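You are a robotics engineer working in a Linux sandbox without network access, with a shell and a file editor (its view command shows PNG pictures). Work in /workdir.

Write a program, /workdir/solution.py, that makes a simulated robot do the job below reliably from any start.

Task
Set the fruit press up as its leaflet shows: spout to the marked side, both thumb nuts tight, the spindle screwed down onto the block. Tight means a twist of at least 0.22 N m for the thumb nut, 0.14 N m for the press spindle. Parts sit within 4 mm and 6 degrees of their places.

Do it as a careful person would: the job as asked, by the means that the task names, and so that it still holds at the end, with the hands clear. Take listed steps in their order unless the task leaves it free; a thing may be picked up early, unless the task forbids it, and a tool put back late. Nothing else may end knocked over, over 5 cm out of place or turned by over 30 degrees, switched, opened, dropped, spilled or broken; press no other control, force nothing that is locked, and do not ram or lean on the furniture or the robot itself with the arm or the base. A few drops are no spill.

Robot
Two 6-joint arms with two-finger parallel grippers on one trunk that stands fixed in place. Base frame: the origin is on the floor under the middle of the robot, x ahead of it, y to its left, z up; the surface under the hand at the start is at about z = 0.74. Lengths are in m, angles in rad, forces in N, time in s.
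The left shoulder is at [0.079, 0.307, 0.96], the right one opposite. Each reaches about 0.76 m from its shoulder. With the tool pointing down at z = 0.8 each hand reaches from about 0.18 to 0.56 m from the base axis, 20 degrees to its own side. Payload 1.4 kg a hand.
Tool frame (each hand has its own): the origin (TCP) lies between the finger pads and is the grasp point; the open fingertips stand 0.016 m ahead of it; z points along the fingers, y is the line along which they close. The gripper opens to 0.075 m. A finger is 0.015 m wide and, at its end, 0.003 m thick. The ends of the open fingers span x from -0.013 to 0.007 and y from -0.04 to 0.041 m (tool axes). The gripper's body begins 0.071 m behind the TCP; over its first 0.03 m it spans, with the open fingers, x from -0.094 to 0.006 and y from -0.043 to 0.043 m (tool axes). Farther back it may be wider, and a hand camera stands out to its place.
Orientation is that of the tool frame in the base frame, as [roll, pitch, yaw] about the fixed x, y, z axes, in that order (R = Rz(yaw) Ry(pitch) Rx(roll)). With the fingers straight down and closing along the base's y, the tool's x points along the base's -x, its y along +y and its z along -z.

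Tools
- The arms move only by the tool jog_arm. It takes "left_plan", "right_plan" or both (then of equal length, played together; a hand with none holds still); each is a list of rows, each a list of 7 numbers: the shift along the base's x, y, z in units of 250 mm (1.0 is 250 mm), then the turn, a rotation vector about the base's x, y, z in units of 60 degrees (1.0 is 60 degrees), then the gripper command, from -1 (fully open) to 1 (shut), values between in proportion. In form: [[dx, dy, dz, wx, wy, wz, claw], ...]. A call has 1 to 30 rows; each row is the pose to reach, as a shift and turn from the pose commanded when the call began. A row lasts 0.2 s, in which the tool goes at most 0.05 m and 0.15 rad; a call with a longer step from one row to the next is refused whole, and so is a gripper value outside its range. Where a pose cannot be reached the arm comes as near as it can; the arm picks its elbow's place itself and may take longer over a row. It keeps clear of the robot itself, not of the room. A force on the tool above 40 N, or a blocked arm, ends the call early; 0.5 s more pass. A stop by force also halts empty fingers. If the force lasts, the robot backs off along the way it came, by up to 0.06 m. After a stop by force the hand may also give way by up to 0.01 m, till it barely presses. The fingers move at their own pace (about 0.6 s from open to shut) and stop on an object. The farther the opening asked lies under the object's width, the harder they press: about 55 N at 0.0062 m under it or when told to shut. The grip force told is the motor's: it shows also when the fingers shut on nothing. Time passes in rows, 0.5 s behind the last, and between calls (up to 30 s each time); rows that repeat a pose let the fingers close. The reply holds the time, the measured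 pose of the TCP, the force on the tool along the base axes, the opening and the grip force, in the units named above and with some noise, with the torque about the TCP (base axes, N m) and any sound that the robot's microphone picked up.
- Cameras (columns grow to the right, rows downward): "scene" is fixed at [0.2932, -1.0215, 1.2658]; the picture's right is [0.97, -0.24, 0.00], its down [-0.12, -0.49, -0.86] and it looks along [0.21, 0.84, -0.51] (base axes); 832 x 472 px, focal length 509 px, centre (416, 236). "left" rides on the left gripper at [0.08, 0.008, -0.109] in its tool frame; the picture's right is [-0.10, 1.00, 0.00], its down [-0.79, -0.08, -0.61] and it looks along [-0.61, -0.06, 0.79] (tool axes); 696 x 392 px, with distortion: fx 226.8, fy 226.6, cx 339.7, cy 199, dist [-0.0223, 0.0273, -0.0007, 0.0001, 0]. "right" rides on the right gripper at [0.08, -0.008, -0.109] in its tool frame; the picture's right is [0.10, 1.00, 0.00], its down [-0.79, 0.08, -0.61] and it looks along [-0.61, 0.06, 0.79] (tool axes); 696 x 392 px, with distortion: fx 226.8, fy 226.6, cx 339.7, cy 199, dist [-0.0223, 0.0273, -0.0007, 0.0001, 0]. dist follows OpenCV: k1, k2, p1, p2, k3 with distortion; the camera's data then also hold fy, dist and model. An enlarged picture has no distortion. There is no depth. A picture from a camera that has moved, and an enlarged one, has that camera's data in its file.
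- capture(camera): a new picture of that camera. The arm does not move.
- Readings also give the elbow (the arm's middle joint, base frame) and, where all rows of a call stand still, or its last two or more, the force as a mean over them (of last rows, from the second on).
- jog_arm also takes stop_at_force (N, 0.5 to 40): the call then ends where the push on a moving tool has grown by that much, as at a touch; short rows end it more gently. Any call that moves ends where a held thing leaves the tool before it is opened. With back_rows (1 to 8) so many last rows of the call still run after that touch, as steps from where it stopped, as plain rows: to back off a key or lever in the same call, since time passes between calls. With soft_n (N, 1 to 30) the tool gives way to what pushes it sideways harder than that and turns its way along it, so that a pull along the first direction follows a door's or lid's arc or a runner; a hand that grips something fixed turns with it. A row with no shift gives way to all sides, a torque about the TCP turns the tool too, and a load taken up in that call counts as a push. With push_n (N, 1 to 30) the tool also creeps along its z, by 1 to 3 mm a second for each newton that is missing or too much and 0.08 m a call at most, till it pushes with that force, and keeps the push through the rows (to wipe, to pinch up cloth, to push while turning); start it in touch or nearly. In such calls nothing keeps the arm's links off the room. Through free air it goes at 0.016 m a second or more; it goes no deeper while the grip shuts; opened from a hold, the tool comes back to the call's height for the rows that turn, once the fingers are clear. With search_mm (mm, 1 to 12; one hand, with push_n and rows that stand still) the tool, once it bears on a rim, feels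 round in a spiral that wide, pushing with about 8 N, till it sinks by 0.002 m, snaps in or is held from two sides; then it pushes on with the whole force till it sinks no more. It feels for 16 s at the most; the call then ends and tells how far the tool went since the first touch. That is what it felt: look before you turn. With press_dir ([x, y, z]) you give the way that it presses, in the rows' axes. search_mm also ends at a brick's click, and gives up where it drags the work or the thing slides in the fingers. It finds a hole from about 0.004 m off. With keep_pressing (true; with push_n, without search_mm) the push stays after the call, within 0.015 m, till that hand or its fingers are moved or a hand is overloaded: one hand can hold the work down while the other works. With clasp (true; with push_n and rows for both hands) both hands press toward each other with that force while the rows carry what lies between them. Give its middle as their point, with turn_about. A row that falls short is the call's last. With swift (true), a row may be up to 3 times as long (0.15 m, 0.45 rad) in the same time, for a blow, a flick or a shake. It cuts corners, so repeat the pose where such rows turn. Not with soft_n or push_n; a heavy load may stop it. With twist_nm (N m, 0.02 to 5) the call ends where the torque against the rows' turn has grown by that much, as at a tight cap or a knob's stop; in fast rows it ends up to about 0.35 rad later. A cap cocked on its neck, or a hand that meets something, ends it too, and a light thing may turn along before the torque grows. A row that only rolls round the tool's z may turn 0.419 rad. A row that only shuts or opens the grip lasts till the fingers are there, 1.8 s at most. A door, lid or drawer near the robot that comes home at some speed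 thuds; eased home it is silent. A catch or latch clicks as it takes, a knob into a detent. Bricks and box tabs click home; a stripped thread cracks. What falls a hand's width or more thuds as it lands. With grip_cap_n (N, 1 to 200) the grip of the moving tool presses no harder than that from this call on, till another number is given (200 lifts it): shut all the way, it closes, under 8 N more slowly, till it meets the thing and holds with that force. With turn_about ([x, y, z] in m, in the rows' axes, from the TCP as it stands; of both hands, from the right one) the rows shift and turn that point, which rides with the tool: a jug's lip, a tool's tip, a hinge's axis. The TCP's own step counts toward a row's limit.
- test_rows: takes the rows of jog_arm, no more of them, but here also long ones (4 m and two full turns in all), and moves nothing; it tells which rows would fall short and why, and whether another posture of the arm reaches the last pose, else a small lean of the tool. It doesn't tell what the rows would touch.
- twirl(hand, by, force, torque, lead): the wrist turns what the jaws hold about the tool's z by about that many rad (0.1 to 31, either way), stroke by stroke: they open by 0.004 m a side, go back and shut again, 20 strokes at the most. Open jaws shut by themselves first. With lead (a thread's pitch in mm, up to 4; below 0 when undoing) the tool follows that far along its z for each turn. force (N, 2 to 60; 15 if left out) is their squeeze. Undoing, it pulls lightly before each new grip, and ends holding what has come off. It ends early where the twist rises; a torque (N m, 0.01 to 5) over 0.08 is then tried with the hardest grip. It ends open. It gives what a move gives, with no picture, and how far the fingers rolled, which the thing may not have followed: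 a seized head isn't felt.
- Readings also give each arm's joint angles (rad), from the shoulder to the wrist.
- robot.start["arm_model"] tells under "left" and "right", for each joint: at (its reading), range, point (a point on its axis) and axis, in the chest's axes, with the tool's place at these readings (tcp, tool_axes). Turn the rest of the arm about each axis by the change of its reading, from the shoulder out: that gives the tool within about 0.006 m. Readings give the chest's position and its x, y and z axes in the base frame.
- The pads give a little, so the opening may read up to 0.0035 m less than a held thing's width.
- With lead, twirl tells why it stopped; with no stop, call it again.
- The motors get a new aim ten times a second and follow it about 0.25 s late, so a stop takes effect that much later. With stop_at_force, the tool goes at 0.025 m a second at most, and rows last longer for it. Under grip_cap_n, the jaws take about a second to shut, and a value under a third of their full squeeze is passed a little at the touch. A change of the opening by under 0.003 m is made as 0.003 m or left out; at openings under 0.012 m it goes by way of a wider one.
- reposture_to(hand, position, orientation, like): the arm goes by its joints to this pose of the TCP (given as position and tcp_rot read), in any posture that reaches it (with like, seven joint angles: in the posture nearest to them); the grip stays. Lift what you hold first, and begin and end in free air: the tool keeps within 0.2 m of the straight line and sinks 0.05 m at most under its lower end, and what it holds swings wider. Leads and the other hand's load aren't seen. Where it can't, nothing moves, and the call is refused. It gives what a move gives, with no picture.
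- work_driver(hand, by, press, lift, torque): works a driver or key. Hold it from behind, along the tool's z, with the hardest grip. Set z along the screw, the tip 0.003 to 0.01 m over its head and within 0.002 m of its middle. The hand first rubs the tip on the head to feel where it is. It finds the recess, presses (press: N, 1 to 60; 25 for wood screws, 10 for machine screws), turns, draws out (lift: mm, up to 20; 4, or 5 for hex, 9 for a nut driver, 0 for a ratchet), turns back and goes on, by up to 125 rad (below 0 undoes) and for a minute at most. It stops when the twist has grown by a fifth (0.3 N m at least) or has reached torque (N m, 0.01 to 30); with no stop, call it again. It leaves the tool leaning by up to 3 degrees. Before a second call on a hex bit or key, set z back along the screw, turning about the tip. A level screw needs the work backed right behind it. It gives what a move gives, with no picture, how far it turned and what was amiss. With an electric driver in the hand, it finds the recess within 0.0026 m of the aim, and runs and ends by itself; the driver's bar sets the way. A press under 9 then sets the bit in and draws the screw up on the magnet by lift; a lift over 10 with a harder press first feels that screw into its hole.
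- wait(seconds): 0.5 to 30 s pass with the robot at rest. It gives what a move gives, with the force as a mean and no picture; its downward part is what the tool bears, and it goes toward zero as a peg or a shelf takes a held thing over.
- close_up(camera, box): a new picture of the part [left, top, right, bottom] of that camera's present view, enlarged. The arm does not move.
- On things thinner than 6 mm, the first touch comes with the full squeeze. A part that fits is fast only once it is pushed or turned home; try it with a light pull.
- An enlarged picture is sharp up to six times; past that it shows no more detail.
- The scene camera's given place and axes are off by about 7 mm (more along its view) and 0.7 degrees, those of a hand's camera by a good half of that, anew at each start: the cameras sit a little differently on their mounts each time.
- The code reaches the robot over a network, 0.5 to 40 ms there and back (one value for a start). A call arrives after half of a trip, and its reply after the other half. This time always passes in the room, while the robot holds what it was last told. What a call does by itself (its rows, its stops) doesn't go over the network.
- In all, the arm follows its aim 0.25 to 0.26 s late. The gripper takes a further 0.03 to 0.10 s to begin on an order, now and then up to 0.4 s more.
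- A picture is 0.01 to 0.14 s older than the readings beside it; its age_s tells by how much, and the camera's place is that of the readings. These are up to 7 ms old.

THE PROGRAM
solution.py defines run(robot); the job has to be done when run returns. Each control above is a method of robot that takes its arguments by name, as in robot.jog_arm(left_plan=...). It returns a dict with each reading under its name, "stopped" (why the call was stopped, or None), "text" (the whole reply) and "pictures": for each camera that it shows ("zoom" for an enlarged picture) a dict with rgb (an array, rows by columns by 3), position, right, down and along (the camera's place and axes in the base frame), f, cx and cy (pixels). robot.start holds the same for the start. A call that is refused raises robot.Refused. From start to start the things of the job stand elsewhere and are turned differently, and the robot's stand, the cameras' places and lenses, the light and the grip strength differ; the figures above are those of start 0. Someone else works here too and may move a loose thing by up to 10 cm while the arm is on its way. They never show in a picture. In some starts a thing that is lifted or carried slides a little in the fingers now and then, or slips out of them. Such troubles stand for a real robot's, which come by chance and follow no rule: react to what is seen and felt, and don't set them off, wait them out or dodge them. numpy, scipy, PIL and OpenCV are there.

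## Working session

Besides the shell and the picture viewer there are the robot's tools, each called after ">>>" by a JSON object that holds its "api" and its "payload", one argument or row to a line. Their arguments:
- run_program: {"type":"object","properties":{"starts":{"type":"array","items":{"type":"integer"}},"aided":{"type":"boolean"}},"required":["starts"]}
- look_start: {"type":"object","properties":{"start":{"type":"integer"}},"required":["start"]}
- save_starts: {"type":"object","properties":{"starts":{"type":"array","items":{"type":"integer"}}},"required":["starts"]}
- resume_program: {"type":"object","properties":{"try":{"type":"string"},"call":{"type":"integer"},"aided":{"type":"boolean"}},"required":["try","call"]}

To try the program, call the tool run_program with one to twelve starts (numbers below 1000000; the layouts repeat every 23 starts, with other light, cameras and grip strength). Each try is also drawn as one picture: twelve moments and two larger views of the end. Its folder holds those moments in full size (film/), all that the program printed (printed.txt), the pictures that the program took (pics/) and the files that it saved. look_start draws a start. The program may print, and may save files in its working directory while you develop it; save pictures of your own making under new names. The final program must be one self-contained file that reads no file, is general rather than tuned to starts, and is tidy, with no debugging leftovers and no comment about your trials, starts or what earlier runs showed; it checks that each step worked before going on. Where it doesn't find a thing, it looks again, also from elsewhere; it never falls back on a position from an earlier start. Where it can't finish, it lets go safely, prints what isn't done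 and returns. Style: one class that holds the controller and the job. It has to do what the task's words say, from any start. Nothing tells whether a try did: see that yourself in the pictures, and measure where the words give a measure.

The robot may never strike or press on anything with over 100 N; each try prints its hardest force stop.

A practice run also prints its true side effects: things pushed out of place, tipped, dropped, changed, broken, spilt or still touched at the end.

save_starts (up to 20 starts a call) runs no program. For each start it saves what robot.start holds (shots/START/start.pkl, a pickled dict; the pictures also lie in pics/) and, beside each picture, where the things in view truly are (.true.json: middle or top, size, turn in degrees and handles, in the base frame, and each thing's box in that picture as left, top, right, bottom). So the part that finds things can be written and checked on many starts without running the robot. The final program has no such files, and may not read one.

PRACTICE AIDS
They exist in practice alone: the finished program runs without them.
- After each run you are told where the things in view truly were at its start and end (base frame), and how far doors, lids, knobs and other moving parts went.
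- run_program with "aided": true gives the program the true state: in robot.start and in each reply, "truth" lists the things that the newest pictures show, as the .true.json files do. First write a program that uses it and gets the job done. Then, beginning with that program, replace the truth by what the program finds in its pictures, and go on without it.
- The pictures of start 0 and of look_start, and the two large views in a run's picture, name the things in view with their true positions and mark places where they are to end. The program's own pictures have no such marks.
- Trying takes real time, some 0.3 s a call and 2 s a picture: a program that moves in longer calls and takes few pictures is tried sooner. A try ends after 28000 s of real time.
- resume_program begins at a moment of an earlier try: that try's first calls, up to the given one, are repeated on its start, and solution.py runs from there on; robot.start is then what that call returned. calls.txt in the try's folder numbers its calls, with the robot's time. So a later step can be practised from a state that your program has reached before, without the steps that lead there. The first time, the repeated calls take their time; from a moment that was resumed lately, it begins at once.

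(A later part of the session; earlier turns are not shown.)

```bash
cd /workdir; cat src/a_geometry.py src/b_parts.py src/c_arm.py
```

```text
"""Sets the fruit press up: pan, basket, plate, block, beam, thumb nuts, spindle.

The hand cameras find each part by matching its outline. The press frame serves as the
reference that corrects the arms' readings. One hand works while the other one watches.
Poses are 4 x 4 matrices in the base frame; a part's origin is the middle of its foot.
"""
import cv2
import numpy as np
from numpy.linalg import inv, norm
from scipy.optimize import least_squares
from scipy.sparse import csr_matrix
from scipy.sparse.csgraph import dijkstra
from scipy.spatial import ConvexHull
from scipy.spatial.transform import Rotation

PI = np.pi
EYE = np.eye(4)
TABLE_Z = 0.74
SIDE = {"left": 1, "right": -1}
OTHER = {"left": "right", "right": "left"}


# Poses. All of these also take stacks of poses.

def shift(x=0.0, y=0.0, z=0.0):
    offsets = np.stack(np.broadcast_arrays(x, y, z), -1)
    pose = np.zeros(offsets.shape[:-1] + (4, 4)) + EYE
    pose[..., :3, 3] = offsets
    return pose


def turn(axis, angle):
    i, j = {"x": (1, 2), "y": (2, 0), "z": (0, 1)}[axis]
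    pose = np.zeros(np.shape(angle) + (4, 4)) + EYE
    pose[..., i, i] = pose[..., j, j] = np.cos(angle)
    pose[..., j, i] = np.sin(angle)
    pose[..., i, j] = -np.sin(angle)
    return pose


def rigid(rotation, position):
    pose = shift(*np.moveaxis(np.asarray(position, float), -1, 0))
    pose[..., :3, :3] = rotation
    return pose


def apply(pose, points):
    return np.atleast_2d(points) @ np.swapaxes(pose[..., :3, :3], -1, -2) + pose[..., None, :3, 3]


def nudge(pose, delta):
    """The pose shifted by delta[:3] and turned about its own origin by delta[3:]."""
    spin = Rotation.from_rotvec(delta[..., 3:]).as_matrix()
    return rigid(spin @ pose[..., :3, :3], pose[..., :3, 3] + delta[..., :3])


def gap(start, end):
    """The nudge that leads from start to end."""
    spin = end[..., :3, :3] @ np.swapaxes(start[..., :3, :3], -1, -2)
    return np.concatenate([(end - start)[..., :3, 3], Rotation.from_matrix(spin).as_rotvec()], -1)


def blend(start, end, count):
    return nudge(start, np.linspace(0, 1, count)[:, None] * gap(start, end))


def yaw_of(pose):
    return np.arctan2(pose[1, 0], pose[0, 0])


def heading_of(tool):
    """The bearing toward which a tool with level jaws faces."""
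    return np.arctan2(tool[1, 1], tool[0, 1]) - PI / 2


def lean_of(pose):
    return np.arccos(np.clip(pose[2, 2], -1, 1))


def wrap(angle, period=2 * PI):
    return (angle + period / 2) % period - period / 2


def unit(vectors):
    return vectors / (norm(vectors, axis=-1, keepdims=True) + 1e-12)


def carried(covariance, lever):
    """The covariance of a pose, told for a point at this lever from its origin."""
    jacobian = np.eye(6)
    jacobian[:3, 3:] = np.cross(np.eye(3), lever).T
    return jacobian @ covariance @ jacobian.T


def spread(across, up, lean, yaw):
    return np.diag(np.square([across, across, up, lean, lean, yaw]))


# Shapes: edges that a camera can match, and solids that block a hand or a view.

def ring(radius, z, count, place=EYE, arc=(0, 2 * PI), lobes=0.0):
    angles = arc[0] + (arc[1] - arc[0]) * (np.arange(count)[:, None] + [0.5, 0.501]) / count
    radii = radius + lobes * np.cos(8 * angles)
    pairs = apply(place, np.stack([radii * np.cos(angles), radii * np.sin(angles), 0 * angles + z], -1))
    return [("edge", pairs[:, 0], unit(pairs[:, 1] - pairs[:, 0]))]


def line(start, end, count, place=EYE):
    start, end = apply(place, [start, end])
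    points = start + (np.arange(count)[:, None] + 0.5) / count * (end - start)
    return [("edge", points, np.tile(unit(end - start), (count, 1)))]


def tube(radius, low, high, count=0, place=EYE, bore=-1.0):
    """A cylinder along z, with count points on each of its two outlines."""
    return [("tube", inv(place), radius, low, high, bore, count)]


def hull(corners):
    corners = np.array(corners, float)
    mesh = ConvexHull(corners)
    return [("hull", np.unique(mesh.equations.round(7), axis=0), corners[mesh.simplices])]


def box(low, high, counts=None):
    spans = np.array([low, high], float).T
    corners = [(x, y, z) for x in spans[0] for y in spans[1] for z in spans[2]]
    parts = hull(corners)
    for axis, count in enumerate(counts or ()):
        for corner in corners:
            if count and corner[axis] == low[axis]:
                inset = np.eye(3)[axis] * 0.003
                parts += line(corner + inset, np.where(inset > 0, high, corner) - inset, count)
    return parts


def skin(solid):
    """Balls (x, y, z, radius) that stand for a solid when it is checked for clearance."""
    if solid[0] == "hull":
        weights = np.array([(a, b, 24 - a - b) for a in range(25) for b in range(25 - a)]) / 24
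        points = (weights @ solid[2]).reshape(-1, 3)
        points = points[np.unique((points / 0.014).round(), axis=0, return_index=True)[1]]
        sides = np.linspace(solid[2], np.roll(solid[2], 1, axis=1), 4).reshape(-1, 3)
        points = np.unique(np.vstack([sides, points]).round(5), axis=0)
        return np.c_[points, np.zeros(len(points))]
    _, local, radius, low, high, _, _ = solid
    if high - low > 2.2 * radius:
        heights = np.linspace(low + radius, high - radius, int((high - low) / radius) + 1)
        return np.c_[apply(inv(local), np.outer(heights, [0, 0, 1])), 0 * heights + radius]
    heights = np.linspace(low, high, int((high - low) / 0.03) + 2)
    points = np.vstack([ring(radius, z, int(radius * 450) + 4, inv(local))[0][1] for z in heights])
    return np.c_[points, np.zeros(len(points))]


def shape(parts, pad=0.0):
    edges = [part for part in parts if part[0] == "edge"] or [("edge", np.zeros((0, 3)), np.zeros((0, 3)))]
    solids = [part for part in parts if part[0] != "edge"]
    points = np.vstack([edge[1] for edge in edges])
    balls = np.vstack([skin(solid) for solid in solids]) + [0, 0, 0, pad] if solids else np.c_[points, 0 * points[:, 0]]
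    middle = (balls[:, :3].min(0) + balls[:, :3].max(0)) / 2
    return dict(points=points, tangents=np.vstack([edge[2] for edge in edges]), solids=solids, balls=balls,
                middle=middle, radius=(norm(balls[:, :3] - middle, axis=1) + balls[:, 3]).max())


def distance(form, points):
    """How far points (in the shape's axes) are from the shape; below zero inside it."""
    result = np.full(len(points), np.inf)
    for solid in form["solids"]:
        if solid[0] == "hull":
            away = (points @ solid[1][:, :3].T + solid[1][:, 3]).max(1)
        else:
            _, local, radius, low, high, bore, _ = solid
            x, y, z = apply(local, points).T
            sides = np.array([np.maximum(np.hypot(x, y) - radius, bore - np.hypot(x, y)),
                              np.maximum(low - z, z - high)])
            away = np.hypot(*np.maximum(sides, 0)) + np.minimum(sides.max(0), 0)
        result = np.minimum(result, away)
    return result


def hidden(form, eye, points, pad):
    """Which points (in the shape's axes) the shape, grown by pad, hides from the eye."""
    result = np.zeros(len(points), bool)
    for solid in form["solids"]:
        if solid[0] == "hull":
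            outside = points @ solid[1][:, :3].T + solid[1][:, 3] - pad
            rate = (eye - points) @ solid[1][:, :3].T + 1e-12
            enter = np.where(rate < 0, -outside / rate, 0).max(1)
            leave = np.where(rate > 0, -outside / rate, 1).min(1)
            result |= np.maximum(enter, 0) < np.minimum(leave, 1)
        else:
            _, local, radius, low, high, bore, _ = solid
            start = apply(local, points)
            ray = apply(local, eye) - start + 1e-12
            ends = np.clip((np.array([[low - pad], [high + pad]]) - start[:, 2]) / ray[:, 2], 0, 1)
            enter, leave = ends.min(0), ends.max(0)
            nearest = -(start[:, :2] * ray[:, :2]).sum(1) / (ray[:, :2] ** 2).sum(1)
            steps = np.array([np.clip(nearest, enter, leave), enter, leave])
            off_axis = norm(start[:, :2] + steps[..., None] * ray[:, :2], axis=2)
            result |= (enter < leave) & (off_axis[0] < radius + pad) & (off_axis[1:].max(0) > bore - pad)
    return result


def contours(form, eye):
    """Points and tangents of the shape's edges, with the outlines of its cylinders for this eye."""
    points, tangents = [form["points"]], [form["tangents"]]
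    for solid in form["solids"]:
        if solid[0] == "tube" and solid[6]:
            _, local, radius, low, high, _, count = solid
            x, y, _ = apply(local, eye)[0]
            angles = np.arctan2(y, x) + np.repeat([-1, 1], count) * np.arccos(radius / max(np.hypot(x, y), radius))
            heights = np.tile(low + (high - low) * (np.arange(count) + 0.5) / count, 2)
            points.append(apply(inv(local), np.c_[radius * np.cos(angles), radius * np.sin(angles), heights]))
            tangents.append(np.tile(local[2, :3], (2 * count, 1)))
    return np.vstack(points), np.vstack(tangents)


# The parts of the press. The frame's x runs through its posts; the spout's side is -y.

POST_X, POST_TOP, STUD_TOP, BASE_TOP = 0.088, 0.155, 0.192, 0.025
BEAM_TOP, BAR_Z = 0.021, 0.0852
PINS = turn("z", np.radians([45, 135, -70, -110])) @ shift(x=0.072)
ACROSS = turn("y", PI / 2)


def frame_shape():
    parts = box((-0.111, -0.079, 0.0044), (0.111, 0.079, 0.024), (30, 24, 0))
    for post in shift(x=np.array([-POST_X, POST_X])):
        parts += (tube(0.0082, BASE_TOP, POST_TOP, 20, post) + ring(0.0082, 0.026, 12, post)
                  + ring(0.0082, POST_TOP, 12, post) + tube(0.0046, POST_TOP, STUD_TOP - 0.001, 10, post)
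                  + ring(0.004, STUD_TOP - 0.0005, 8, post))
    for pin in PINS:
        parts += tube(0.0035, BASE_TOP, BASE_TOP + 0.012, 0, pin)
    return shape(parts)


def pan_shape():
    arc = (0.22 - PI / 2, 1.5 * PI - 0.22)
    parts = (tube(0.066, 0.002, 0.0213, 4, bore=0.063) + tube(0.064, 0, 0.004) + tube(0.04, 0, 0.009)
             + ring(0.066, 0.0213, 70, arc=arc) + ring(0.063, 0.0213, 70, arc=arc) + ring(0.066, 0.0023, 50, arc=arc)
             + ring(0.0427, 0.0044, 30) + ring(0.04, 0.009, 44) + box((-0.013, -0.0974, 0.006), (0.013, -0.065, 0.008)))
    for side in (-1, 1):
        inner, outer = 0.0099 * side, 0.0131 * side
        parts += (box((min(inner, outer), -0.0974, 0.006), (max(inner, outer), -0.065, 0.0193))
                  + line((outer, -0.0974, 0.006), (outer, -0.0974, 0.0193), 6))
        for x, z in ((inner, 0.0193), (outer, 0.0193), (outer, 0.006)):
            parts += line((x, -0.068, z), (x, -0.0964, z), 12)
    return shape(parts)


def basket_shape():
    parts = (tube(0.051, 0, 0.084, bore=0.0442) + tube(0.0442, 0, 0.062)
             + ring(0.051, 0.084, 72) + ring(0.0442, 0.084, 72))
    for low, high in ((0.0092, 0.0202), (0.0573, 0.0666)):
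        parts += tube(0.0522, low, high, 4, bore=0.051) + ring(0.0522, low, 50) + ring(0.0522, high, 50)
    return shape(parts)


def plate_shape():
    return shape(tube(0.0421, 0.001, 0.0103, 3) + tube(0.0407, 0, 0.012) + ring(0.0421, 0.0103, 70)
                 + ring(0.0407, 0.012, 50) + ring(0.0416, 0.0003, 50) + tube(0.0128, 0.012, 0.0258, 6)
                 + tube(0.011, 0.012, 0.028) + ring(0.0128, 0.0126, 24) + ring(0.0128, 0.0258, 24) + ring(0.011, 0.028, 24))


def spindle_shape():
    bar = shift(z=BAR_Z) @ ACROSS
    return shape(tube(0.0044, 0.001, 0.03, 12) + ring(0.0036, 0, 12) + tube(0.0059, 0.03, 0.0747, 20)
                 + ring(0.0059, 0.03, 10) + tube(0.011, 0.0747, 0.094, 8) + ring(0.011, 0.0747, 24)
                 + ring(0.011, 0.094, 24) + tube(0.0066, -0.0281, 0.0281, 30, bar)
                 + ring(0.0066, -0.0281, 16, bar) + ring(0.0066, 0.0281, 16, bar))


def leaflet_shape():
    page = np.array([(-0.21, 0, 0), (0.21, 0, 0), (0.21, 0.13, 0.267), (-0.21, 0.13, 0.267)])
    edges = [line(page[index - 1], page[index], count)[0] for index, count in enumerate((40, 70, 40, 30))]
    return shape(hull([*page, (-0.21, 0.25, 0), (0.21, 0.25, 0)]) + edges)


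SHAPES = {
    "frame": frame_shape(),
    "pan": pan_shape(),
    "basket": basket_shape(),
    "plate": plate_shape(),
    "block": shape(tube(0.0238, 0, 0.0307, 12) + ring(0.024, 0.0307, 50) + ring(0.0237, 0, 50)
                   + ring(0.0238, 0.0158, 30) + ring(0.011, 0.0319, 40)),
    "beam": shape(box((-0.1078, -0.0178, 0), (0.1078, 0.0178, BEAM_TOP), (36, 10, 5))
                  + ring(0.0051, BEAM_TOP, 20, shift(x=-POST_X)) + ring(0.0051, BEAM_TOP, 20, shift(x=POST_X))
                  + ring(0.0142, 0.022, 30) + ring(0.0054, 0.022, 20)),
    "nut": shape(tube(0.0163, 0.008, 0.0212) + tube(0.0109, 0, 0.008, 3) + ring(0.0109, 0, 30)
                 + ring(0.0052, 0.0212, 16) + ring(0.0169, 0.0212, 72, lobes=0.00066) + ring(0.0169, 0.008, 56, lobes=0.00066)),
    "spindle": spindle_shape(),
    "rest": shape(box((-0.075, -0.025, 0), (0.075, 0.025, 0.0414), (40, 14, 12))),
    "leaflet": leaflet_shape(),
}
SPOUT = SHAPES["pan"]["points"][:, 1] < -0.067
SHAPES["spout"] = dict(SHAPES["pan"], points=SHAPES["pan"]["points"][SPOUT], tangents=SHAPES["pan"]["tangents"][SPOUT],
                       solids=[solid[:6] + (0,) if solid[0] == "tube" else solid for solid in SHAPES["pan"]["solids"]])
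SHAPES["nut 1"] = SHAPES["nut 2"] = SHAPES["nut"]
# The arm. Joints: base, shoulder, elbow, wrist pitch, wrist swing, roll.

LINKS = (("z", (0.02, 0, 0)), ("y", (0, 0, 0.264)), ("y", (-0.06, 0, 0.245)),
         ("y", (0, 0, 0.074)), ("x", (0, 0, 0)), ("z", (0.044, 0, 0.1663)))
LOWEST = np.array([-2.5, -1.536, 0.4, -1.536, -1.45, -2.059])
HIGHEST = np.array([2.5, 2.059, 3.054, 1.536, 1.45, 2.059])
# An arm's errors: six zero errors, six sags, the shift and turn of its stand, the turn of its camera.
USUAL_ERRORS = np.array([0] * 6 + [0, 0.03, -0.02, 0.09, 0.07, 0] + [0, 0, 0, 0, -0.015, 0] + [0] * 3)
ERROR_SPREAD = np.array([0.003, 0.015, 0.02, 0.07, 0.04, 0.05, 0.001, 0.015, 0.03, 0.05, 0.07, 0.001,
                         0.015, 0.007, 0.007, 0.006, 0.009, 0.007, 0.007, 0.007, 0.007])
FULL_GAPE = 0.075
PINCH = np.array([-0.001, 0, 0.009])


def finger(side):
    tip = [(0.006, 0, 0.016), (-0.004, 0, 0.016), (0.006, 0.0035, 0.016), (-0.004, 0.003, 0.016)]
    knee = [(0.007, 0, -0.0145), (-0.034, 0, -0.0145), (0.007, 0.0074, -0.0145), (-0.034, 0.007, -0.0145)]
    root = [(0.007, 0.003, -0.066), (0.007, 0.027, -0.066), (0.007, 0.022, -0.05), (-0.094, 0, -0.066),
            (-0.094, 0.018, -0.066), (-0.094, 0, -0.046), (-0.094, 0.018, -0.046), (-0.045, 0.027, -0.066)]
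    return shape(hull(np.multiply(tip + knee, [1, side, 1])) + hull(np.multiply(knee + root, [1, side, 1])))


def fingertips():
    """The outlines of the open fingers as the hand's camera sees them."""
    strokes = [((0.006, 0.0035, 0.015), (0.007, 0.00735, -0.0145), 20),
               ((0.007, 0.00735, -0.0145), (0.007, 0.0133, -0.03), 12),
               ((-0.0025, 0, 0.015), (-0.0209, 0, -0.005), 16),
               ((0.006, 0.0007, 0.016), (0.006, 0.0023, 0.016), 4)]
    return shape([edge for side in (-1, 1) for start, end, count in strokes
                  for edge in line(start, end, count, np.diag([1, side, 1, 1]) @ shift(y=FULL_GAPE / 2))])


FINGERS = {side: finger(side) for side in (-1, 1)}
FINGERTIPS = fingertips()
ARM_SHAPES = {
    2: shape(tube(0.035, 0.02, 0.27, place=shift(x=-0.06))),
    3: shape(tube(0.036, -0.04, 0.06) + tube(0.038, -0.115, -0.02, place=shift(z=0.07) @ ACROSS)),
    6: shape(box((-0.094, -0.043, -0.086), (0.006, 0.043, -0.06)) + tube(0.03, -0.2, -0.075, place=shift(x=-0.044))
             + tube(0.018, -0.125, -0.075, place=shift(x=-0.086))
             + tube(0.008, -0.02, 0.065, place=shift(z=-0.116) @ ACROSS), pad=0.004),
}
CAMERA_SHAPE = shape(box((-0.015, -0.014, -0.026), (0.015, 0.014, 0.001)), pad=0.004)
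TRUNK = shape(box((-0.08, -0.46, 0.8), (0.183, 0.46, 0.868)) + tube(0.035, 0.8, 1.6, place=shift(x=-0.02)))
WALL = shape(box((-3, 0, -3), (3, 3, 3)))


def camera_mount(hand):
    return turn("z", 0.0976 * SIDE[hand]) @ shift(x=0.0805, z=-0.109) @ turn("y", -0.6588) @ turn("z", PI / 2)


def shoulder(hand):
    return shift(0.06, 0.3 * SIDE[hand], 0.96)


def links(hand, joints):
    """The frames of the six joints and of the tool."""
    pose, frames = shoulder(hand), []
    for index, (axis, reach) in enumerate(LINKS):
        frames.append(pose @ turn(axis, joints[..., index]))
        pose = frames[-1] @ shift(*reach)
    return frames + [pose]


def solve(hand, tool):
    """The joint angles for a tool pose; the elbow comes out straight where it is out of reach."""
    wrist = apply(tool, -np.array(LINKS[5][1]))[..., 0, :] - shoulder(hand)[:3, 3]
    base = np.arctan2(wrist[..., 1], wrist[..., 0])
    axes = turn("z", -base) @ tool
    pitch = np.arctan2(axes[..., 0, 2], axes[..., 2, 2]) % (2 * PI)
    out = np.hypot(wrist[..., 0], wrist[..., 1]) - 0.02 - 0.074 * np.sin(pitch)
    up = wrist[..., 2] - 0.074 * np.cos(pitch)
    upper, fore = 0.264, np.hypot(0.06, 0.245)
    bend = np.arccos(np.clip((out ** 2 + up ** 2 - upper ** 2 - fore ** 2) / (2 * upper * fore), -1, 1))
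    lift = np.arctan2(out, up) - np.arctan2(fore * np.sin(bend), upper + fore * np.cos(bend))
    elbow = bend + np.arctan2(0.06, 0.245)
    return np.stack([base, lift, elbow, pitch - lift - elbow, -np.arcsin(np.clip(axes[..., 1, 2], -1, 1)),
                     np.arctan2(axes[..., 1, 0], axes[..., 1, 1])], -1)


def slack(joints):
    return np.minimum(joints - LOWEST, HIGHEST - joints).min(-1)


def levers(frames):
    """The lever of the hand's weight about each joint."""
    weight = apply(frames[5], (0, 0, 0.04))[..., 0, :]
    return np.stack([-np.cross(frame[..., :3, "xyz".index(axis)], weight - frame[..., :3, 3])[..., 2]
                     for frame, (axis, _) in zip(frames, LINKS)], -1)


def pinch(point, heading, tilt):
    """The tool pose that pinches a point, jaws level, the fingers tilted toward the heading."""
    return shift(*point) @ turn("z", heading) @ turn("y", PI - np.asarray(tilt)) @ shift(*-PINCH)


def sagged(hand, joints, errors):
    """By how much the joints stand off their readings: zero errors, and sag under the hand's weight."""
    return errors[:6] + errors[6:12] * levers(links(hand, joints))


def stand(hand, errors):
    return nudge(shoulder(hand), errors[12:18]) @ inv(shoulder(hand))


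def true_links(hand, joints, errors):
    """The frames of the joints and of the tool where they truly are at these readings."""
    return stand(hand, errors) @ np.array(links(hand, joints + sagged(hand, joints, errors)))


def clearance(movers, obstacles, floor=TABLE_Z):
    """The room (up to 0.06) that shapes have among obstacles, for each of their stacked poses."""
    points = np.concatenate([apply(poses, form["balls"][:, :3]) for form, poses in movers], -2)
    radii = np.concatenate([form["balls"][:, 3] for form, _ in movers])
    room = np.minimum(points[..., 2] - floor, 0.06 + radii)
    squares = np.einsum("...i,...i", points, points)
    for form, pose in obstacles:
        middle = apply(pose, form["middle"])[0]
        near = squares - 2 * points @ middle + middle @ middle < (form["radius"] + 0.06 + radii) ** 2
        if near.any():
            room[near] = np.minimum(room[near], distance(form, apply(inv(pose), points[near])))
    return (room - radii).min(-1)


def lazy_path(lengths, passable):
    """The shortest way from node 0 to node 1 whose edges are all passable, or None."""
    checked = set()
    while True:
        total, previous = dijkstra(csr_matrix(lengths), indices=1, return_predecessors=True)
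        if np.isinf(total[0]):
            return None
        path = [0]
        while path[-1] != 1:
            path.append(previous[path[-1]])
        fresh = [edge for edge in zip(path, path[1:]) if edge not in checked]
        barred = [edge for edge in fresh if not passable(*edge)]
        if not barred:
            return path
        checked.update(fresh)
        for a, b in barred:
            lengths[a, b] = lengths[b, a] = 0
```

```bash
cd /workdir; cat src/d_vision.py
```

```text
# Matching a shape's edges to a picture.

def features(rgb):
    """Brightness and two colour differences, on a log scale so that the light matters little."""
    red, green, blue = cv2.split(np.log(cv2.GaussianBlur(rgb.astype(np.float32), (0, 0), 0.8) + 25))
    return np.dstack([(red + green + blue) / 3, 1.5 * (red - green), 1.3 * ((red + green) / 2 - blue)])


def project(picture, points):
    local = apply(inv(picture["pose"]), points)
    return local[..., :2] / np.maximum(local[..., 2:], 1e-3) * picture["f"] + picture["centre"]


def sample(image, pixels):
    return cv2.remap(image, pixels.astype(np.float32), None, cv2.INTER_LINEAR, borderMode=cv2.BORDER_REPLICATE)


def in_view(picture, pixels):
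    return ((pixels > 3) & (pixels < np.array(picture["rgb"].shape[1::-1]) - 4)).all(-1)


def blocked(bodies, eye, points, pad=0.001):
    result = np.zeros(len(points), bool)
    rays = unit(points - eye)
    for form, pose in bodies:
        middle = apply(pose, form["middle"])[0] - eye
        near = np.flatnonzero(middle @ middle - np.maximum(rays @ middle, 0) ** 2 < (form["radius"] + 0.005) ** 2)
        if len(near):
            local = inv(pose)
            result[near] |= hidden(form, apply(local, eye)[0], apply(local, points[near]), pad)
    return result


def outline(picture, form, pose, bodies):
    """The edge points of a shape that the picture shows: places, pixels and normals."""
    eye = picture["pose"][:3, 3]
    points, tangents = contours(form, apply(inv(pose), eye)[0])
    points, tangents = apply(pose, points), tangents @ pose[:3, :3].T
    pixels = project(picture, points)
    seen = in_view(picture, pixels) & (abs((tangents * unit(points - eye)).sum(1)) < 0.985)
    seen[seen] = ~(blocked([(form, pose)], eye, points[seen], -0.0004) | blocked(bodies, eye, points[seen]))
    along = unit(project(picture, points[seen] + 1e-4 * tangents[seen]) - pixels[seen])
    return points[seen], pixels[seen], along[:, ::-1] * [-1, 1]


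def crossings(picture, pixels, normals, reach):
    """Where edges cross each normal within reach (pixels), and how clear they are (0 to 1)."""
    track = pixels[:, None] + np.arange(-reach - 2, reach + 3)[:, None] * normals[:, None]
    sideways = (normals[:, ::-1] * [1.5, -1.5])[:, None]
    profile = sum(sample(picture["features"], track + k * sideways) for k in (-1, 0, 1))
    slope = norm(profile[:, 2:] - profile[:, :-2], axis=2) / 6
    before, here, after = slope[:, :-2], slope[:, 1:-1], slope[:, 2:]
    peak = (here > before) & (here >= after)
    places = np.arange(-reach, reach + 1) + peak * 0.5 * (before - after) / np.minimum(before - 2 * here + after, -1e-9)
    return places, peak * here ** 2 / (here ** 2 + 0.04 ** 2)


def edge_tensor(picture, blur):
    """The direction and clearness of the edges at each pixel."""
    if blur not in picture["tensors"]:
        image = cv2.GaussianBlur(picture["features"], (0, 0), blur)
        across, down = (cv2.Sobel(image, -1, dx, 1 - dx) * max(1, blur) / 8 for dx in (1, 0))
        tensor = np.dstack([(across * across).sum(2), (across * down).sum(2), (down * down).sum(2)])
        total = tensor[..., :1] + tensor[..., 2:]
        picture["tensors"][blur] = tensor / np.sqrt((total + 1e-9) * (total + 0.04 ** 2))
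    return picture["tensors"][blur]


def edge_fits(picture, blur, pixels, normals):
    """How well rows of pixels lie on edges with each row's normal (0 to 1)."""
    tensor = sample(edge_tensor(picture, blur), pixels)
    x, y = normals.T[..., None]
    return np.square(tensor[..., 0] * x * x + 2 * tensor[..., 1] * x * y + tensor[..., 2] * y * y)


def slide(picture, form, pose, bodies, reach):
    """Shifts a pose across the view, by up to reach (m), to where its outline lies on edges best. Also tells how well."""
    points, pixels, normals = outline(picture, form, pose, bodies)
    if len(points) < 12:
        return pose, 0.0
    scale = picture["f"] / apply(inv(picture["pose"]), points)[:, 2].mean()
    stride = max(1.0, reach * scale / 22)
    steps = np.arange(-22, 23) * stride
    steps = np.stack(np.meshgrid(steps, steps), -1).reshape(-1, 2)
    steps = steps[norm(steps, axis=1) <= reach * scale + 1]
    some = slice(None, None, len(points) // 250 + 1)
    fits = edge_fits(picture, 0.35 * round(2 * stride), pixels[some, None] + steps, normals[some]).mean(0)
    best = steps[np.argmax(fits * (1 - 0.1 * (norm(steps, axis=1) / (reach * scale + 1)) ** 2))]
    eye, middle = picture["pose"][:3, 3], points.mean(0)
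    moved = middle + picture["pose"][:3, :2] @ best / scale
    return shift(*(eye + unit(moved - eye) * norm(middle - eye) - middle)) @ pose, fits.max()


def match(pictures, form, guess, doubt, bodies=(), reach=0.0, widths=(9, 6, 4, 3, 2, 2), start=None):
    """Fits a shape's pose to the edges in pictures, given a guess and its covariance.

    Gives the pose, its covariance and the share of its outline that lies on edges.
    """
    pose = guess if start is None else start
    pose = slide(pictures[0], form, pose, bodies, reach)[0] if reach else pose
    prior = inv(doubt)
    for width in widths:
        rows = []
        for picture in pictures:
            points, pixels, normals = outline(picture, form, pose, bodies)
            if len(points):
                local = apply(inv(picture["pose"]), points)
                slope = np.c_[normals, -(normals * local[:, :2]).sum(1) / local[:, 2]] * picture["f"] / local[:, 2:]
                slope = slope @ picture["pose"][:3, :3].T
                rows.append((np.c_[slope, np.cross(points - pose[:3, 3], slope)],
                             *crossings(picture, pixels, normals, width + 2)))
        if sum(len(row[0]) for row in rows) < 20:
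            return guess, doubt, 0.0
        jacobian, places, strengths = (np.vstack(column) for column in zip(*rows))
        step, pull = np.zeros(6), prior @ gap(pose, guess)
        for sigma in width / np.array([2, 2.5, 3]):
            misses = places - (jacobian @ step)[:, None]
            weights = strengths * np.exp(-0.5 * (misses / sigma) ** 2)
            weights /= (weights.sum(1, keepdims=True) + 0.15) * 9 * sigma ** 2
            information = jacobian.T @ (jacobian * weights.sum(1, keepdims=True)) + prior
            step = np.linalg.solve(information, jacobian.T @ (weights * places).sum(1) + pull)
        pose = nudge(pose, step)
    tolerance = np.maximum(1.0, 0.0003 * norm(jacobian[:, :3], axis=1, keepdims=True))
    return pose, inv(information), (strengths * np.exp(-0.5 * (misses / tolerance) ** 2)).max(1).mean()


def seek(picture, form, guess, doubt, bodies, reach, tries=8, enough=0.66):
    """Matches a shape from its guessed pose and, unless that fits well, from poses around it."""
    best = match([picture], form, guess, doubt, bodies, reach)
    for offset in np.random.default_rng(0).multivariate_normal(np.zeros(6), doubt, tries):
        if best[2] < enough:
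            fit = match([picture], form, guess, doubt, bodies, reach, (14, 9, 6, 4, 3, 2, 2), nudge(guess, offset))
            best = max(best, fit, key=lambda each: each[2])
    return best


def recognise(picture, form, guesses, doubt, bodies, reach, finalists=4):
    """Matches a shape from those of many guessed poses whose outlines fit best."""
    slid = [(*slide(picture, form, guess, bodies, reach), guess) for guess in guesses]
    slid = sorted(slid, key=lambda each: each[1])[-finalists:]
    return max((match([picture], form, guess, doubt, bodies, 0, (14, 9, 6, 4, 3, 2, 2), pose) for pose, _, guess in slid),
               key=lambda fit: fit[2])


def spout_turns(picture, pan, bodies):
    """For turns of the pan about its axis, how much the picture speaks for the spout being there."""
    turns, evidence = turn("z", np.radians(np.arange(0, 360, 2))), []
    for pose in pan @ turns:
        _, pixels, normals = outline(picture, SHAPES["spout"], pose, bodies)
        evidence.append((edge_fits(picture, 1.4, pixels[:, None], normals) - 0.3).sum() if len(pixels) else 0)
    return turns, np.array(evidence)


def patches(colours, seen, tone, size):
    """The cells of a map that are the middles of patches of this tone and size; the clearest first."""
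    tolerance = np.array([0.2, 0.05, 0.05]) + 0.2 * np.abs(tone)
    likeness = np.exp(-0.5 * np.square((colours - tone) / tolerance).sum(2)) * seen
    contrast = cv2.GaussianBlur(likeness, (0, 0), size) - cv2.GaussianBlur(likeness, (0, 0), 2 * size)
    peaks = (contrast > 0.02) & seen & (contrast == cv2.dilate(contrast, np.ones((int(size) * 2 + 1,) * 2)))
    return sorted(zip(*np.nonzero(peaks)), key=lambda cell: -contrast[cell])


def lettering(picture, frame):
    """How much brighter the middle of the frame's near face is than its ends."""
    x, z = np.meshgrid(np.linspace(-0.07, 0.07, 141), np.linspace(0.009, 0.018, 10))
    face = sample(picture["features"], project(picture, apply(frame, np.stack([x, 0 * x - 0.079, z], -1))))[..., 0]
    return (face[:, 42:99].mean(1) - np.median(np.c_[face[:, :35], face[:, -35:]], axis=1)).max()


# What things look like: their tone against the table's wood, the point in the middle of that patch,
# its size, and the turn after which they look the same. Big things come first, as they hide the small ones.

RED, BLACK = (-0.6, 1.08, 0.37), (-1.0, -0.13, -0.27)
LOOKS = {
    "frame": (RED, (0, 0, 0.02), 0.05, PI),
    "leaflet": ((0.25, -0.13, -0.28), (0, 0.02, 0.04), 0.08, PI),
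    "basket": ((-0.38, 0.18, 0.33), (0, 0, 0.045), 0.035, 0),
    "pan": ((-0.17, -0.19, -0.32), (0, 0, 0.01), 0.035, 2 * PI),
    "beam": (RED, (0, 0, 0.015), 0.05, PI),
    "plate": ((0.05, 0.08, 0.26), (0, 0, 0.012), 0.025, 0),
    "block": ((-0.25, 0.24, 0.4), (0, 0, 0.016), 0.018, 0),
    "rest": ((0.1, 0.04, 0.22), (0, 0, 0.028), 0.035, PI),
    "nut 1": (BLACK, (0, 0, 0.014), 0.011, PI / 4),
    "nut 2": (BLACK, (0, 0, 0.014), 0.011, PI / 4),
    "spindle": (BLACK, (0, 0, BAR_Z), 0.014, 2 * PI),
}
CELL, TALLEST, SURE = 0.005, 0.085, 0.63
TABLE_MAP = np.stack(np.meshgrid(np.arange(-0.7, 0.7, CELL), np.arange(-0.36, 0.45, CELL), 0.0), -1)[:, :, 0]
LOOKOUTS = [(0, -0.5, 1.7), (-0.35, 0, 1.35), (0, 0.3, 1.0), (0.5, 0, 1.6), (-0.35, 0, 1.6), (-0.7, -0.5, 1.7), (0.9, -0.5, 1.7)]


def standing(name, point):
    """The poses, one for each turn, in which a thing has the middle of its patch at a point."""
    _, anchor, _, period = LOOKS[name]
    count = int(period * SHAPES[name]["radius"] / 0.008) + 1
    yaws = np.arctan2(point[1], point[0]) - PI / 2 + period * (np.arange(count) / count - 0.5)
    return shift(*point) @ turn("z", yaws) @ shift(*-apply(lying(name), anchor)[0]) @ lying(name)


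def shown(picture, form, pose, bodies):
    """The share of a shape's outline that lies in the picture and isn't hidden by other bodies."""
    whole = dict(picture, centre=np.array(picture["rgb"].shape[1::-1]) / 2, f=1.0)
    return len(outline(picture, form, pose, bodies)[0]) / max(len(outline(whole, form, pose, [])[0]), 1)
```

```bash
cd /workdir; cat src/e_grips.py src/f_hands.py
```

```text
# How the parts are gripped and where they go.

TILTS = np.radians([-30, -20, -10, 0, 10, 20, 30, 40, 45, 50])
ANY_WAY = turn("z", np.arange(24) * PI / 12)
FINE_WAYS = turn("z", np.arange(96) * PI / 48)
EITHER_WAY = turn("z", np.array([0, PI]))
ONE_WAY = EYE[None]
RUN_UP, LIFT, HOVER = 0.05, 0.035, 0.015
ROUGH, DETOUR = 1.5, 3.5
EXITS = unit(np.array([(0, 0, 1), (0, -0.6, 0.8), (0, -0.9, 0.4), (0, -1, 0)]))[:, None] * np.arange(9)[:, None] * 0.02


def grips(poses, width, penalty=0.0):
    """Tool poses in a part's axes, each with the width between the jaws and a cost."""
    return [(pose, width, penalty) for pose in poses]


def wall_grips(radius, z, bearings, width):
    return [grip for bearing in np.radians(bearings) for side in (-1, 1)
            for grip in grips(turn("z", bearing) @ pinch((radius, 0, z), side * PI / 2, TILTS[2:]), width)]


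def beam_grips():
    """Level grips across the beam, and grips that lean outward to fetch it from afar."""
    level = [grip for x in (-0.06, -0.045, -0.03, -0.015, 0, 0.02, 0.04)
             for grip in grips(pinch((x, 0, 0.012), 0, TILTS), 0.036, 300 * x * x)]
    leaning = [grip for x in (-0.06, -0.03, 0, 0.03, 0.06) for lean in np.radians([-21, -17, -12, -7, 7, 12, 17, 21])
               for grip in grips(shift(x, 0, 0.008 + 0.03 * abs(lean)) @ turn("x", lean) @ pinch((0, 0, 0), 0, TILTS[1:8:2]),
                                 0.036, ROUGH + 8 * abs(lean) + 300 * x * x)]
    return level + leaning


def spindle_grips():
    """Grips on the shank, and grips on the handle to fetch it from afar."""
    tilts = np.radians([-105, -90, -75, -60, -50, -40, 60, 70, 80, 90, 100, 110, 120, 130, 140])
    shank = shift(z=0.047) @ turn("z", np.radians([[75], [90], [105]])) @ pinch((0, 0, 0), 0, tilts)
    handle = np.vstack([shift(z=BAR_Z) @ turn("x", -PI / 2) @ turn("z", way) @ shift(x, 0, 0.003) @ turn("z", skew)
                        @ pinch((0, 0, 0), 0, TILTS[4:]) for way in (0, PI) for x in (-0.021, 0.021) for skew in (-0.4, 0, 0.4)])
    shank = shank.reshape(-1, 4, 4)
    return grips(shank, 0.012) + grips(shank @ shift(z=-0.002), 0.012, 0.8) + grips(handle, 0.013, ROUGH)


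def handling(name, choices, turns, on, at, depth):
    """How a part is handled: its grips, the turns that leave it alike, what it sits on, where, and how deep in."""
    poses, widths, penalties = (np.array(column) for column in zip(*choices))
    return dict(name=name, grips=poses, widths=widths, penalties=penalties, gape=min(widths.max() + 0.02, FULL_GAPE),
                turns=turns, seatings=ANY_WAY if name == "spindle" else turns, on=on, at=at, depth=depth, spare=1.0)


def lying(name):
    """The pose in which a part rests on the table, around the origin."""
    return shift(z=0.008) @ turn("x", np.radians(85)) @ shift(z=-0.048) if name == "spindle" else EYE


def squeezed(name, pose):
    """A part's pose in the tool's axes once the flat jaws have turned it to fit them."""
    by_handle = name == "spindle" and apply(inv(pose), PINCH)[0, 2] > 0.07
    for axis in (0, 2) if name == "beam" else (0,) if by_handle else (2,):
        spin = -np.arcsin(pose[1, axis]) * unit(np.cross(pose[:3, axis], (0, 1, 0)))
        pose = nudge(shift(*PINCH), np.r_[0, 0, 0, spin]) @ shift(*-PINCH) @ pose
    return pose


NUT_GRIPS = grips(pinch((0, 0, 0.0155), 0, TILTS), 0.033)
PARTS = {part["name"]: part for part in (
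    handling("pan", wall_grips(0.0645, 0.0145, range(-60, 241, 15), 0.003), ONE_WAY, "frame", shift(z=0.026), 0.011),
    handling("basket", wall_grips(0.0476, 0.076, [0], 0.007), ANY_WAY, "pan", shift(z=0.03), 0.018),
    handling("plate", grips(pinch((0, 0, 0.0235), 0, TILTS), 0.025), ANY_WAY, "basket", shift(z=0.092), 0.023),
    handling("block", grips(pinch((0, 0, 0.02), 0, TILTS), 0.048), ANY_WAY, "plate", shift(z=0.104), 0.016),
    handling("beam", beam_grips(), EITHER_WAY, "frame", shift(z=0.156), 0.034),
    handling("nut 1", NUT_GRIPS, ANY_WAY, "frame", shift(-POST_X, 0, 0.186), 0.006),
    handling("nut 2", NUT_GRIPS, ANY_WAY, "frame", shift(POST_X, 0, 0.186), 0.006),
    handling("spindle", spindle_grips(), EITHER_WAY, "beam", shift(z=0.148), 0.03),
)}
NUT_THREAD = dict(grip=0.017, deeper=0.004, travel=0.0087, pitch=0.0015, gape=0.053, twist=0.42, step=0.045,
                  spans=(15, 18, 22, 26, 30))
SPINDLE_THREAD = dict(grip=BAR_Z, deeper=0.008, travel=0.012, pitch=0.003, gape=FULL_GAPE, twist=0.32, step=0.028, spans=(21,))
THREADS = {"nut 1": NUT_THREAD, "nut 2": NUT_THREAD, "spindle": SPINDLE_THREAD}


def turning_grip(name, point, heading, tilt):
    return pinch(point, heading, tilt) @ shift(z=THREADS[name]["deeper"])
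MARGIN = 0.02
ROW_UNITS = np.repeat([0.25, PI / 3], 3)
EFFORT = np.array([0.5, 0.4, 0.35, 0.25, 0.2, 0.25])


class Press:
    """The controller of both arms and the job of setting the press up."""

    def __init__(self, robot):
        self.robot, self.reading = robot, robot.start
        self.random = np.random.default_rng(0)
        self.places, self.lost, self.scores = {}, {}, {}
        self.sights, self.letterings = [], []
        self.bench = shift(0.5, 0, TABLE_Z) @ turn("z", -PI / 2)
        self.fence = (0.25, STUD_TOP)
        self.held, self.worker = dict.fromkeys(SIDE), None
        self.gape = dict.fromkeys(SIDE, FULL_GAPE)
        self.errors = dict.fromkeys(SIDE, USUAL_ERRORS)
        self.lenses = {hand: robot.start["pictures"][hand] for hand in SIDE}
        self.mounts = {hand: camera_mount(hand) for hand in SIDE}
        self.first_joints = {hand: self.joints(hand) for hand in SIDE}
        self.aims = {hand: self.read_pose(hand) for hand in SIDE}

    # Where the arms are.

    def read_pose(self, hand):
        spin = Rotation.from_euler("xyz", self.reading[hand + "_tcp_rot"])
        return rigid(spin.as_matrix(), self.reading[hand + "_position"])

    def joints(self, hand):
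        return solve(hand, self.read_pose(hand))

    def tool(self, hand, joints=None):
        return true_links(hand, self.joints(hand) if joints is None else joints, self.errors[hand])[-1]

    def joints_for(self, hand, tools):
        """The joint readings at which the tool truly stands at these poses."""
        errors = self.errors[hand]
        joints = solve(hand, inv(stand(hand, errors)) @ tools)
        return joints - sagged(hand, joints - sagged(hand, joints, errors), errors)

    def mount(self, hand):
        return nudge(EYE, np.r_[0, 0, 0, self.errors[hand][18:]]) @ self.mounts[hand]

    def arm(self, hand, joints=None, gape=None, load=None):
        """The shapes and poses of an arm and of what it holds."""
        frames = true_links(hand, self.joints(hand) if joints is None else joints, self.errors[hand])
        gape = self.reading[hand + "_grip_width"] if gape is None else gape
        load = load or self.held[hand]
        bodies = [(form, frames[index]) for index, form in ARM_SHAPES.items()]
        bodies += [(form, frames[-1] @ shift(y=side * gape / 2)) for side, form in FINGERS.items()]
        bodies.append((CAMERA_SHAPE, frames[-1] @ self.mounts[hand]))
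        return bodies + ([(SHAPES[load[0]], frames[-1] @ load[1])] if load else [])

    def things(self, *without):
        bodies = [(SHAPES[name], pose) for name, pose in self.places.items() if name not in without]
        return bodies + [(TRUNK, EYE)]

    def obstacles(self, hand, *without):
        """What a moving arm keeps clear of: things, the other arm, and the fence around and over the bench."""
        back, top = self.fence
        walls = [shift(y=back), *turn("z", np.array([-PI, PI]) / 2) @ shift(y=0.75), shift(z=top) @ turn("x", -PI / 2)]
        return self.things(*without) + self.arm(OTHER[hand]) + [(WALL, self.bench @ wall) for wall in walls]

    # Moving.

    def lose(self, hand):
        if self.held[hand]:
            name, pose = self.held[hand]
            self.lost[name], self.held[hand] = self.tool(hand) @ pose, None

    def play(self, hand, path, gapes=None, **options):
        """Sends an arm through joint angles, one row each. Tells whether a turn that watches its twist was cut short."""
        poses = links(hand, path)[-1]
        gapes = np.broadcast_to(self.gape[hand] if gapes is None else gapes, len(poses))
        for first in range(0, len(poses), 30):
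            part = slice(first, first + 30)
            before = self.read_pose(hand)
            rows = np.c_[gap(before, poses[part]) / ROW_UNITS, 1 - 2 * gapes[part] / FULL_GAPE]
            self.gape[hand] = gapes[part][-1]
            try:
                self.reading = self.robot.jog_arm(**{hand + "_plan": rows.tolist()}, **options)
            except self.robot.Refused as refusal:
                raise InterruptedError(str(refusal)) from refusal
            reached = self.read_pose(hand) if "out of reach" in self.reading["text"] else poses[part][-1]
            self.aims[hand] = nudge(self.aims[hand], gap(before, reached))
            if self.reading["stopped"]:
                self.aims[hand] = self.read_pose(hand)
                if "twist_nm" in options:
                    return True
                if "left the tool" in self.reading["stopped"]:
                    self.lose(hand)
                raise InterruptedError(self.reading["stopped"])
            for side, load in self.held.items():
                if load and self.reading[side + "_grip_width"] < PARTS[load[0]]["widths"].min() / 4:
                    self.lose(side)
                    raise InterruptedError(f"the {load[0]} is not in the fingers")
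        return False

    def paced(self, hand, corners, pace, obstacles=None):
        """Rows along a path of joint angles, easing in and out, and slower where obstacles are near."""
        fine = np.vstack([np.linspace(a, b, 30) for a, b in zip(corners, corners[1:])])
        tools = links(hand, fine)[-1]
        steps = gap(tools[:-1], tools[1:])
        rows = np.max([norm(steps[:, :3], axis=1) / 0.04, norm(steps[:, 3:], axis=1) / 0.125,
                       abs(np.diff(fine, axis=0)).max(1) / 0.2], 0)
        if obstacles:
            rows /= np.clip(clearance(self.arm(hand, fine[1:]), obstacles) / 0.04, 0.3, 1)
        rows = np.r_[0, np.cumsum(rows + 1e-9)] / pace
        count = np.arange(1, int(rows[-1]) + 4)
        marks = np.cumsum(np.minimum(np.minimum(count, count[::-1]), 2.5))
        return np.stack([np.interp(marks / marks[-1] * rows[-1], rows, column) for column in fine.T], -1)

    def glide(self, hand, goal, pace=0.4, **options):
        """Moves the tool in a straight line."""
        corners = self.joints_for(hand, blend(self.tool(hand), goal, 8))
        return self.play(hand, self.paced(hand, corners, pace), **options)

    def settle(self, hand, goal, tolerance=0.0006):
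        """Takes up what friction has left between the tool and its goal."""
        for _ in range(5):
            miss = gap(self.tool(hand), goal)
            if norm(miss[:3]) < tolerance and norm(miss[3:]) < 15 * tolerance:
                return
            if norm(miss[:3]) > 0.004 or norm(miss[3:]) > 0.04:
                self.glide(hand, goal, 0.2)
            else:
                self.play(hand, self.joints_for(hand, goal)[None])

    def relax(self, hand):
        """Takes back the lead that the command has gained on the tool, under a load or against a stop."""
        now = self.read_pose(hand)
        lead = gap(self.aims[hand], now)
        size = max(norm(lead[:3]) / 0.02, norm(lead[3:]) / 0.1)
        if size > 0.15:
            self.play(hand, solve(hand, nudge(now, np.linspace(0.25, 1, 4)[:, None] * lead / max(size, 1))))

    def jaws(self, hand, gape, **options):
        self.play(hand, np.tile(self.joints(hand), (2, 1)), gape, **options)
        return self.reading[hand + "_grip_width"]

    def waypoints(self, hand, ends):
        """Poses to pass through on a way: above and short of its ends, and scattered about."""
        axis = shift(*shoulder(hand)[:2, 3])
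        tools = []
        for end in inv(axis) @ self.tool(hand, ends):
            tools.append(rigid(np.eye(3), EXITS[:, 1:].reshape(-1, 3) @ self.bench[:3, :3].T) @ end)
            bearing, out = np.arctan2(end[1, 3], end[0, 3]), np.hypot(end[0, 3], end[1, 3])
            level = turn("z", -bearing) @ end
            back, up = (grid.ravel() for grid in np.meshgrid([0, 0.04, 0.09, 0.15], [0.02, 0.05, 0.09, 0.14, 0.2]))
            tools.append(turn("z", bearing) @ shift(x=-back, z=up) @ level)
            swing, reach, height, twist = self.random.uniform((-1, 0.2, 0.82, -1.4), (1, 0.55, 1.08, 1.4), (200, 4)).T
            twisted = rigid((turn("z", twist) @ level)[:, :3, :3], np.tile(level[:3, 3], (200, 1)))
            tools.append(turn("z", bearing + swing) @ shift(x=reach - out, z=height - end[2, 3]) @ twisted)
        joints = self.joints_for(hand, axis @ np.vstack(tools))
        return joints[slack(joints) > 0.02]

    def route(self, hand, goal, margin, widening):
        """Joint angles to pass through to a goal, or None. The room kept widens from that at its ends to the margin."""
        obstacles = self.obstacles(hand)
        gape = max(self.gape[hand], self.reading[hand + "_grip_width"])
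        ends = np.array([self.joints(hand), goal])
        rooms = clearance(self.arm(hand, ends, gape), obstacles)
        tips = self.tool(hand, ends)[:, :3, 3]

        def fits(joints):
            bodies = self.arm(hand, joints, gape)
            away = norm(bodies[2][1][:, None, :3, 3] - tips, axis=2)
            need = np.minimum(np.minimum(0.8 * rooms, rooms) - 0.002 + widening * away, margin).min(1)
            upright = not self.held[hand] or self.held[hand][0] == "spindle" or bodies[-1][1][:, 2, 2] > upright_limit
            return (clearance(bodies, obstacles) >= need) & upright

        def passable(a, b):
            return fits(np.linspace(a, b, int(norm((b - a) * EFFORT) / 0.011) + 3)).all()

        upright_limit = self.arm(hand, ends)[-1][1][:, 2, 2].min() - 0.07
        if passable(*ends):
            return ends
        nodes = self.waypoints(hand, ends)
        nodes = np.vstack([ends, nodes[fits(nodes)]])
        lengths = norm((nodes[:, None] - nodes) * EFFORT, axis=2) + 0.002
        near = lengths <= np.sort(lengths, axis=1)[:, [min(14, len(nodes) - 1)]]
        path = lazy_path(lengths * (near | near.T), lambda a, b: passable(nodes[a], nodes[b]))
        if path is None:
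            return None
        corners = [0]
        while corners[-1] != 1:
            later = path[path.index(corners[-1]) + 1:]
            corners.append(next((b for b in later[:0:-1] if passable(nodes[corners[-1]], nodes[b])), later[0]))
        return nodes[corners]

    def travel(self, hand, goal, margin=MARGIN):
        """Takes an arm to joint angles. Tells whether it got there."""
        routes = (self.route(hand, goal, margin, widening) for widening in (0.15, 0.05, 0.02, 0.005))
        corners = next((route for route in routes if route is not None), None)
        if corners is None:
            return False
        legs = zip(corners, corners[1:]) if self.held[hand] else [corners]
        for leg in legs:
            rows = self.paced(hand, leg, 0.75 if self.held[hand] else 1.0, self.things())
            self.play(hand, np.vstack([rows, leg[-1]]))
            if self.held[hand]:
                self.settle(hand, self.tool(hand, leg[-1]), 0.003)
        return True

    def park(self, hand):
        goal = np.array([0.15 * SIDE[hand], -0.55, 2.05, 1.35, 0, 0])
        return abs(self.joints(hand) - goal).max() < 0.1 or self.travel(hand, goal)
```

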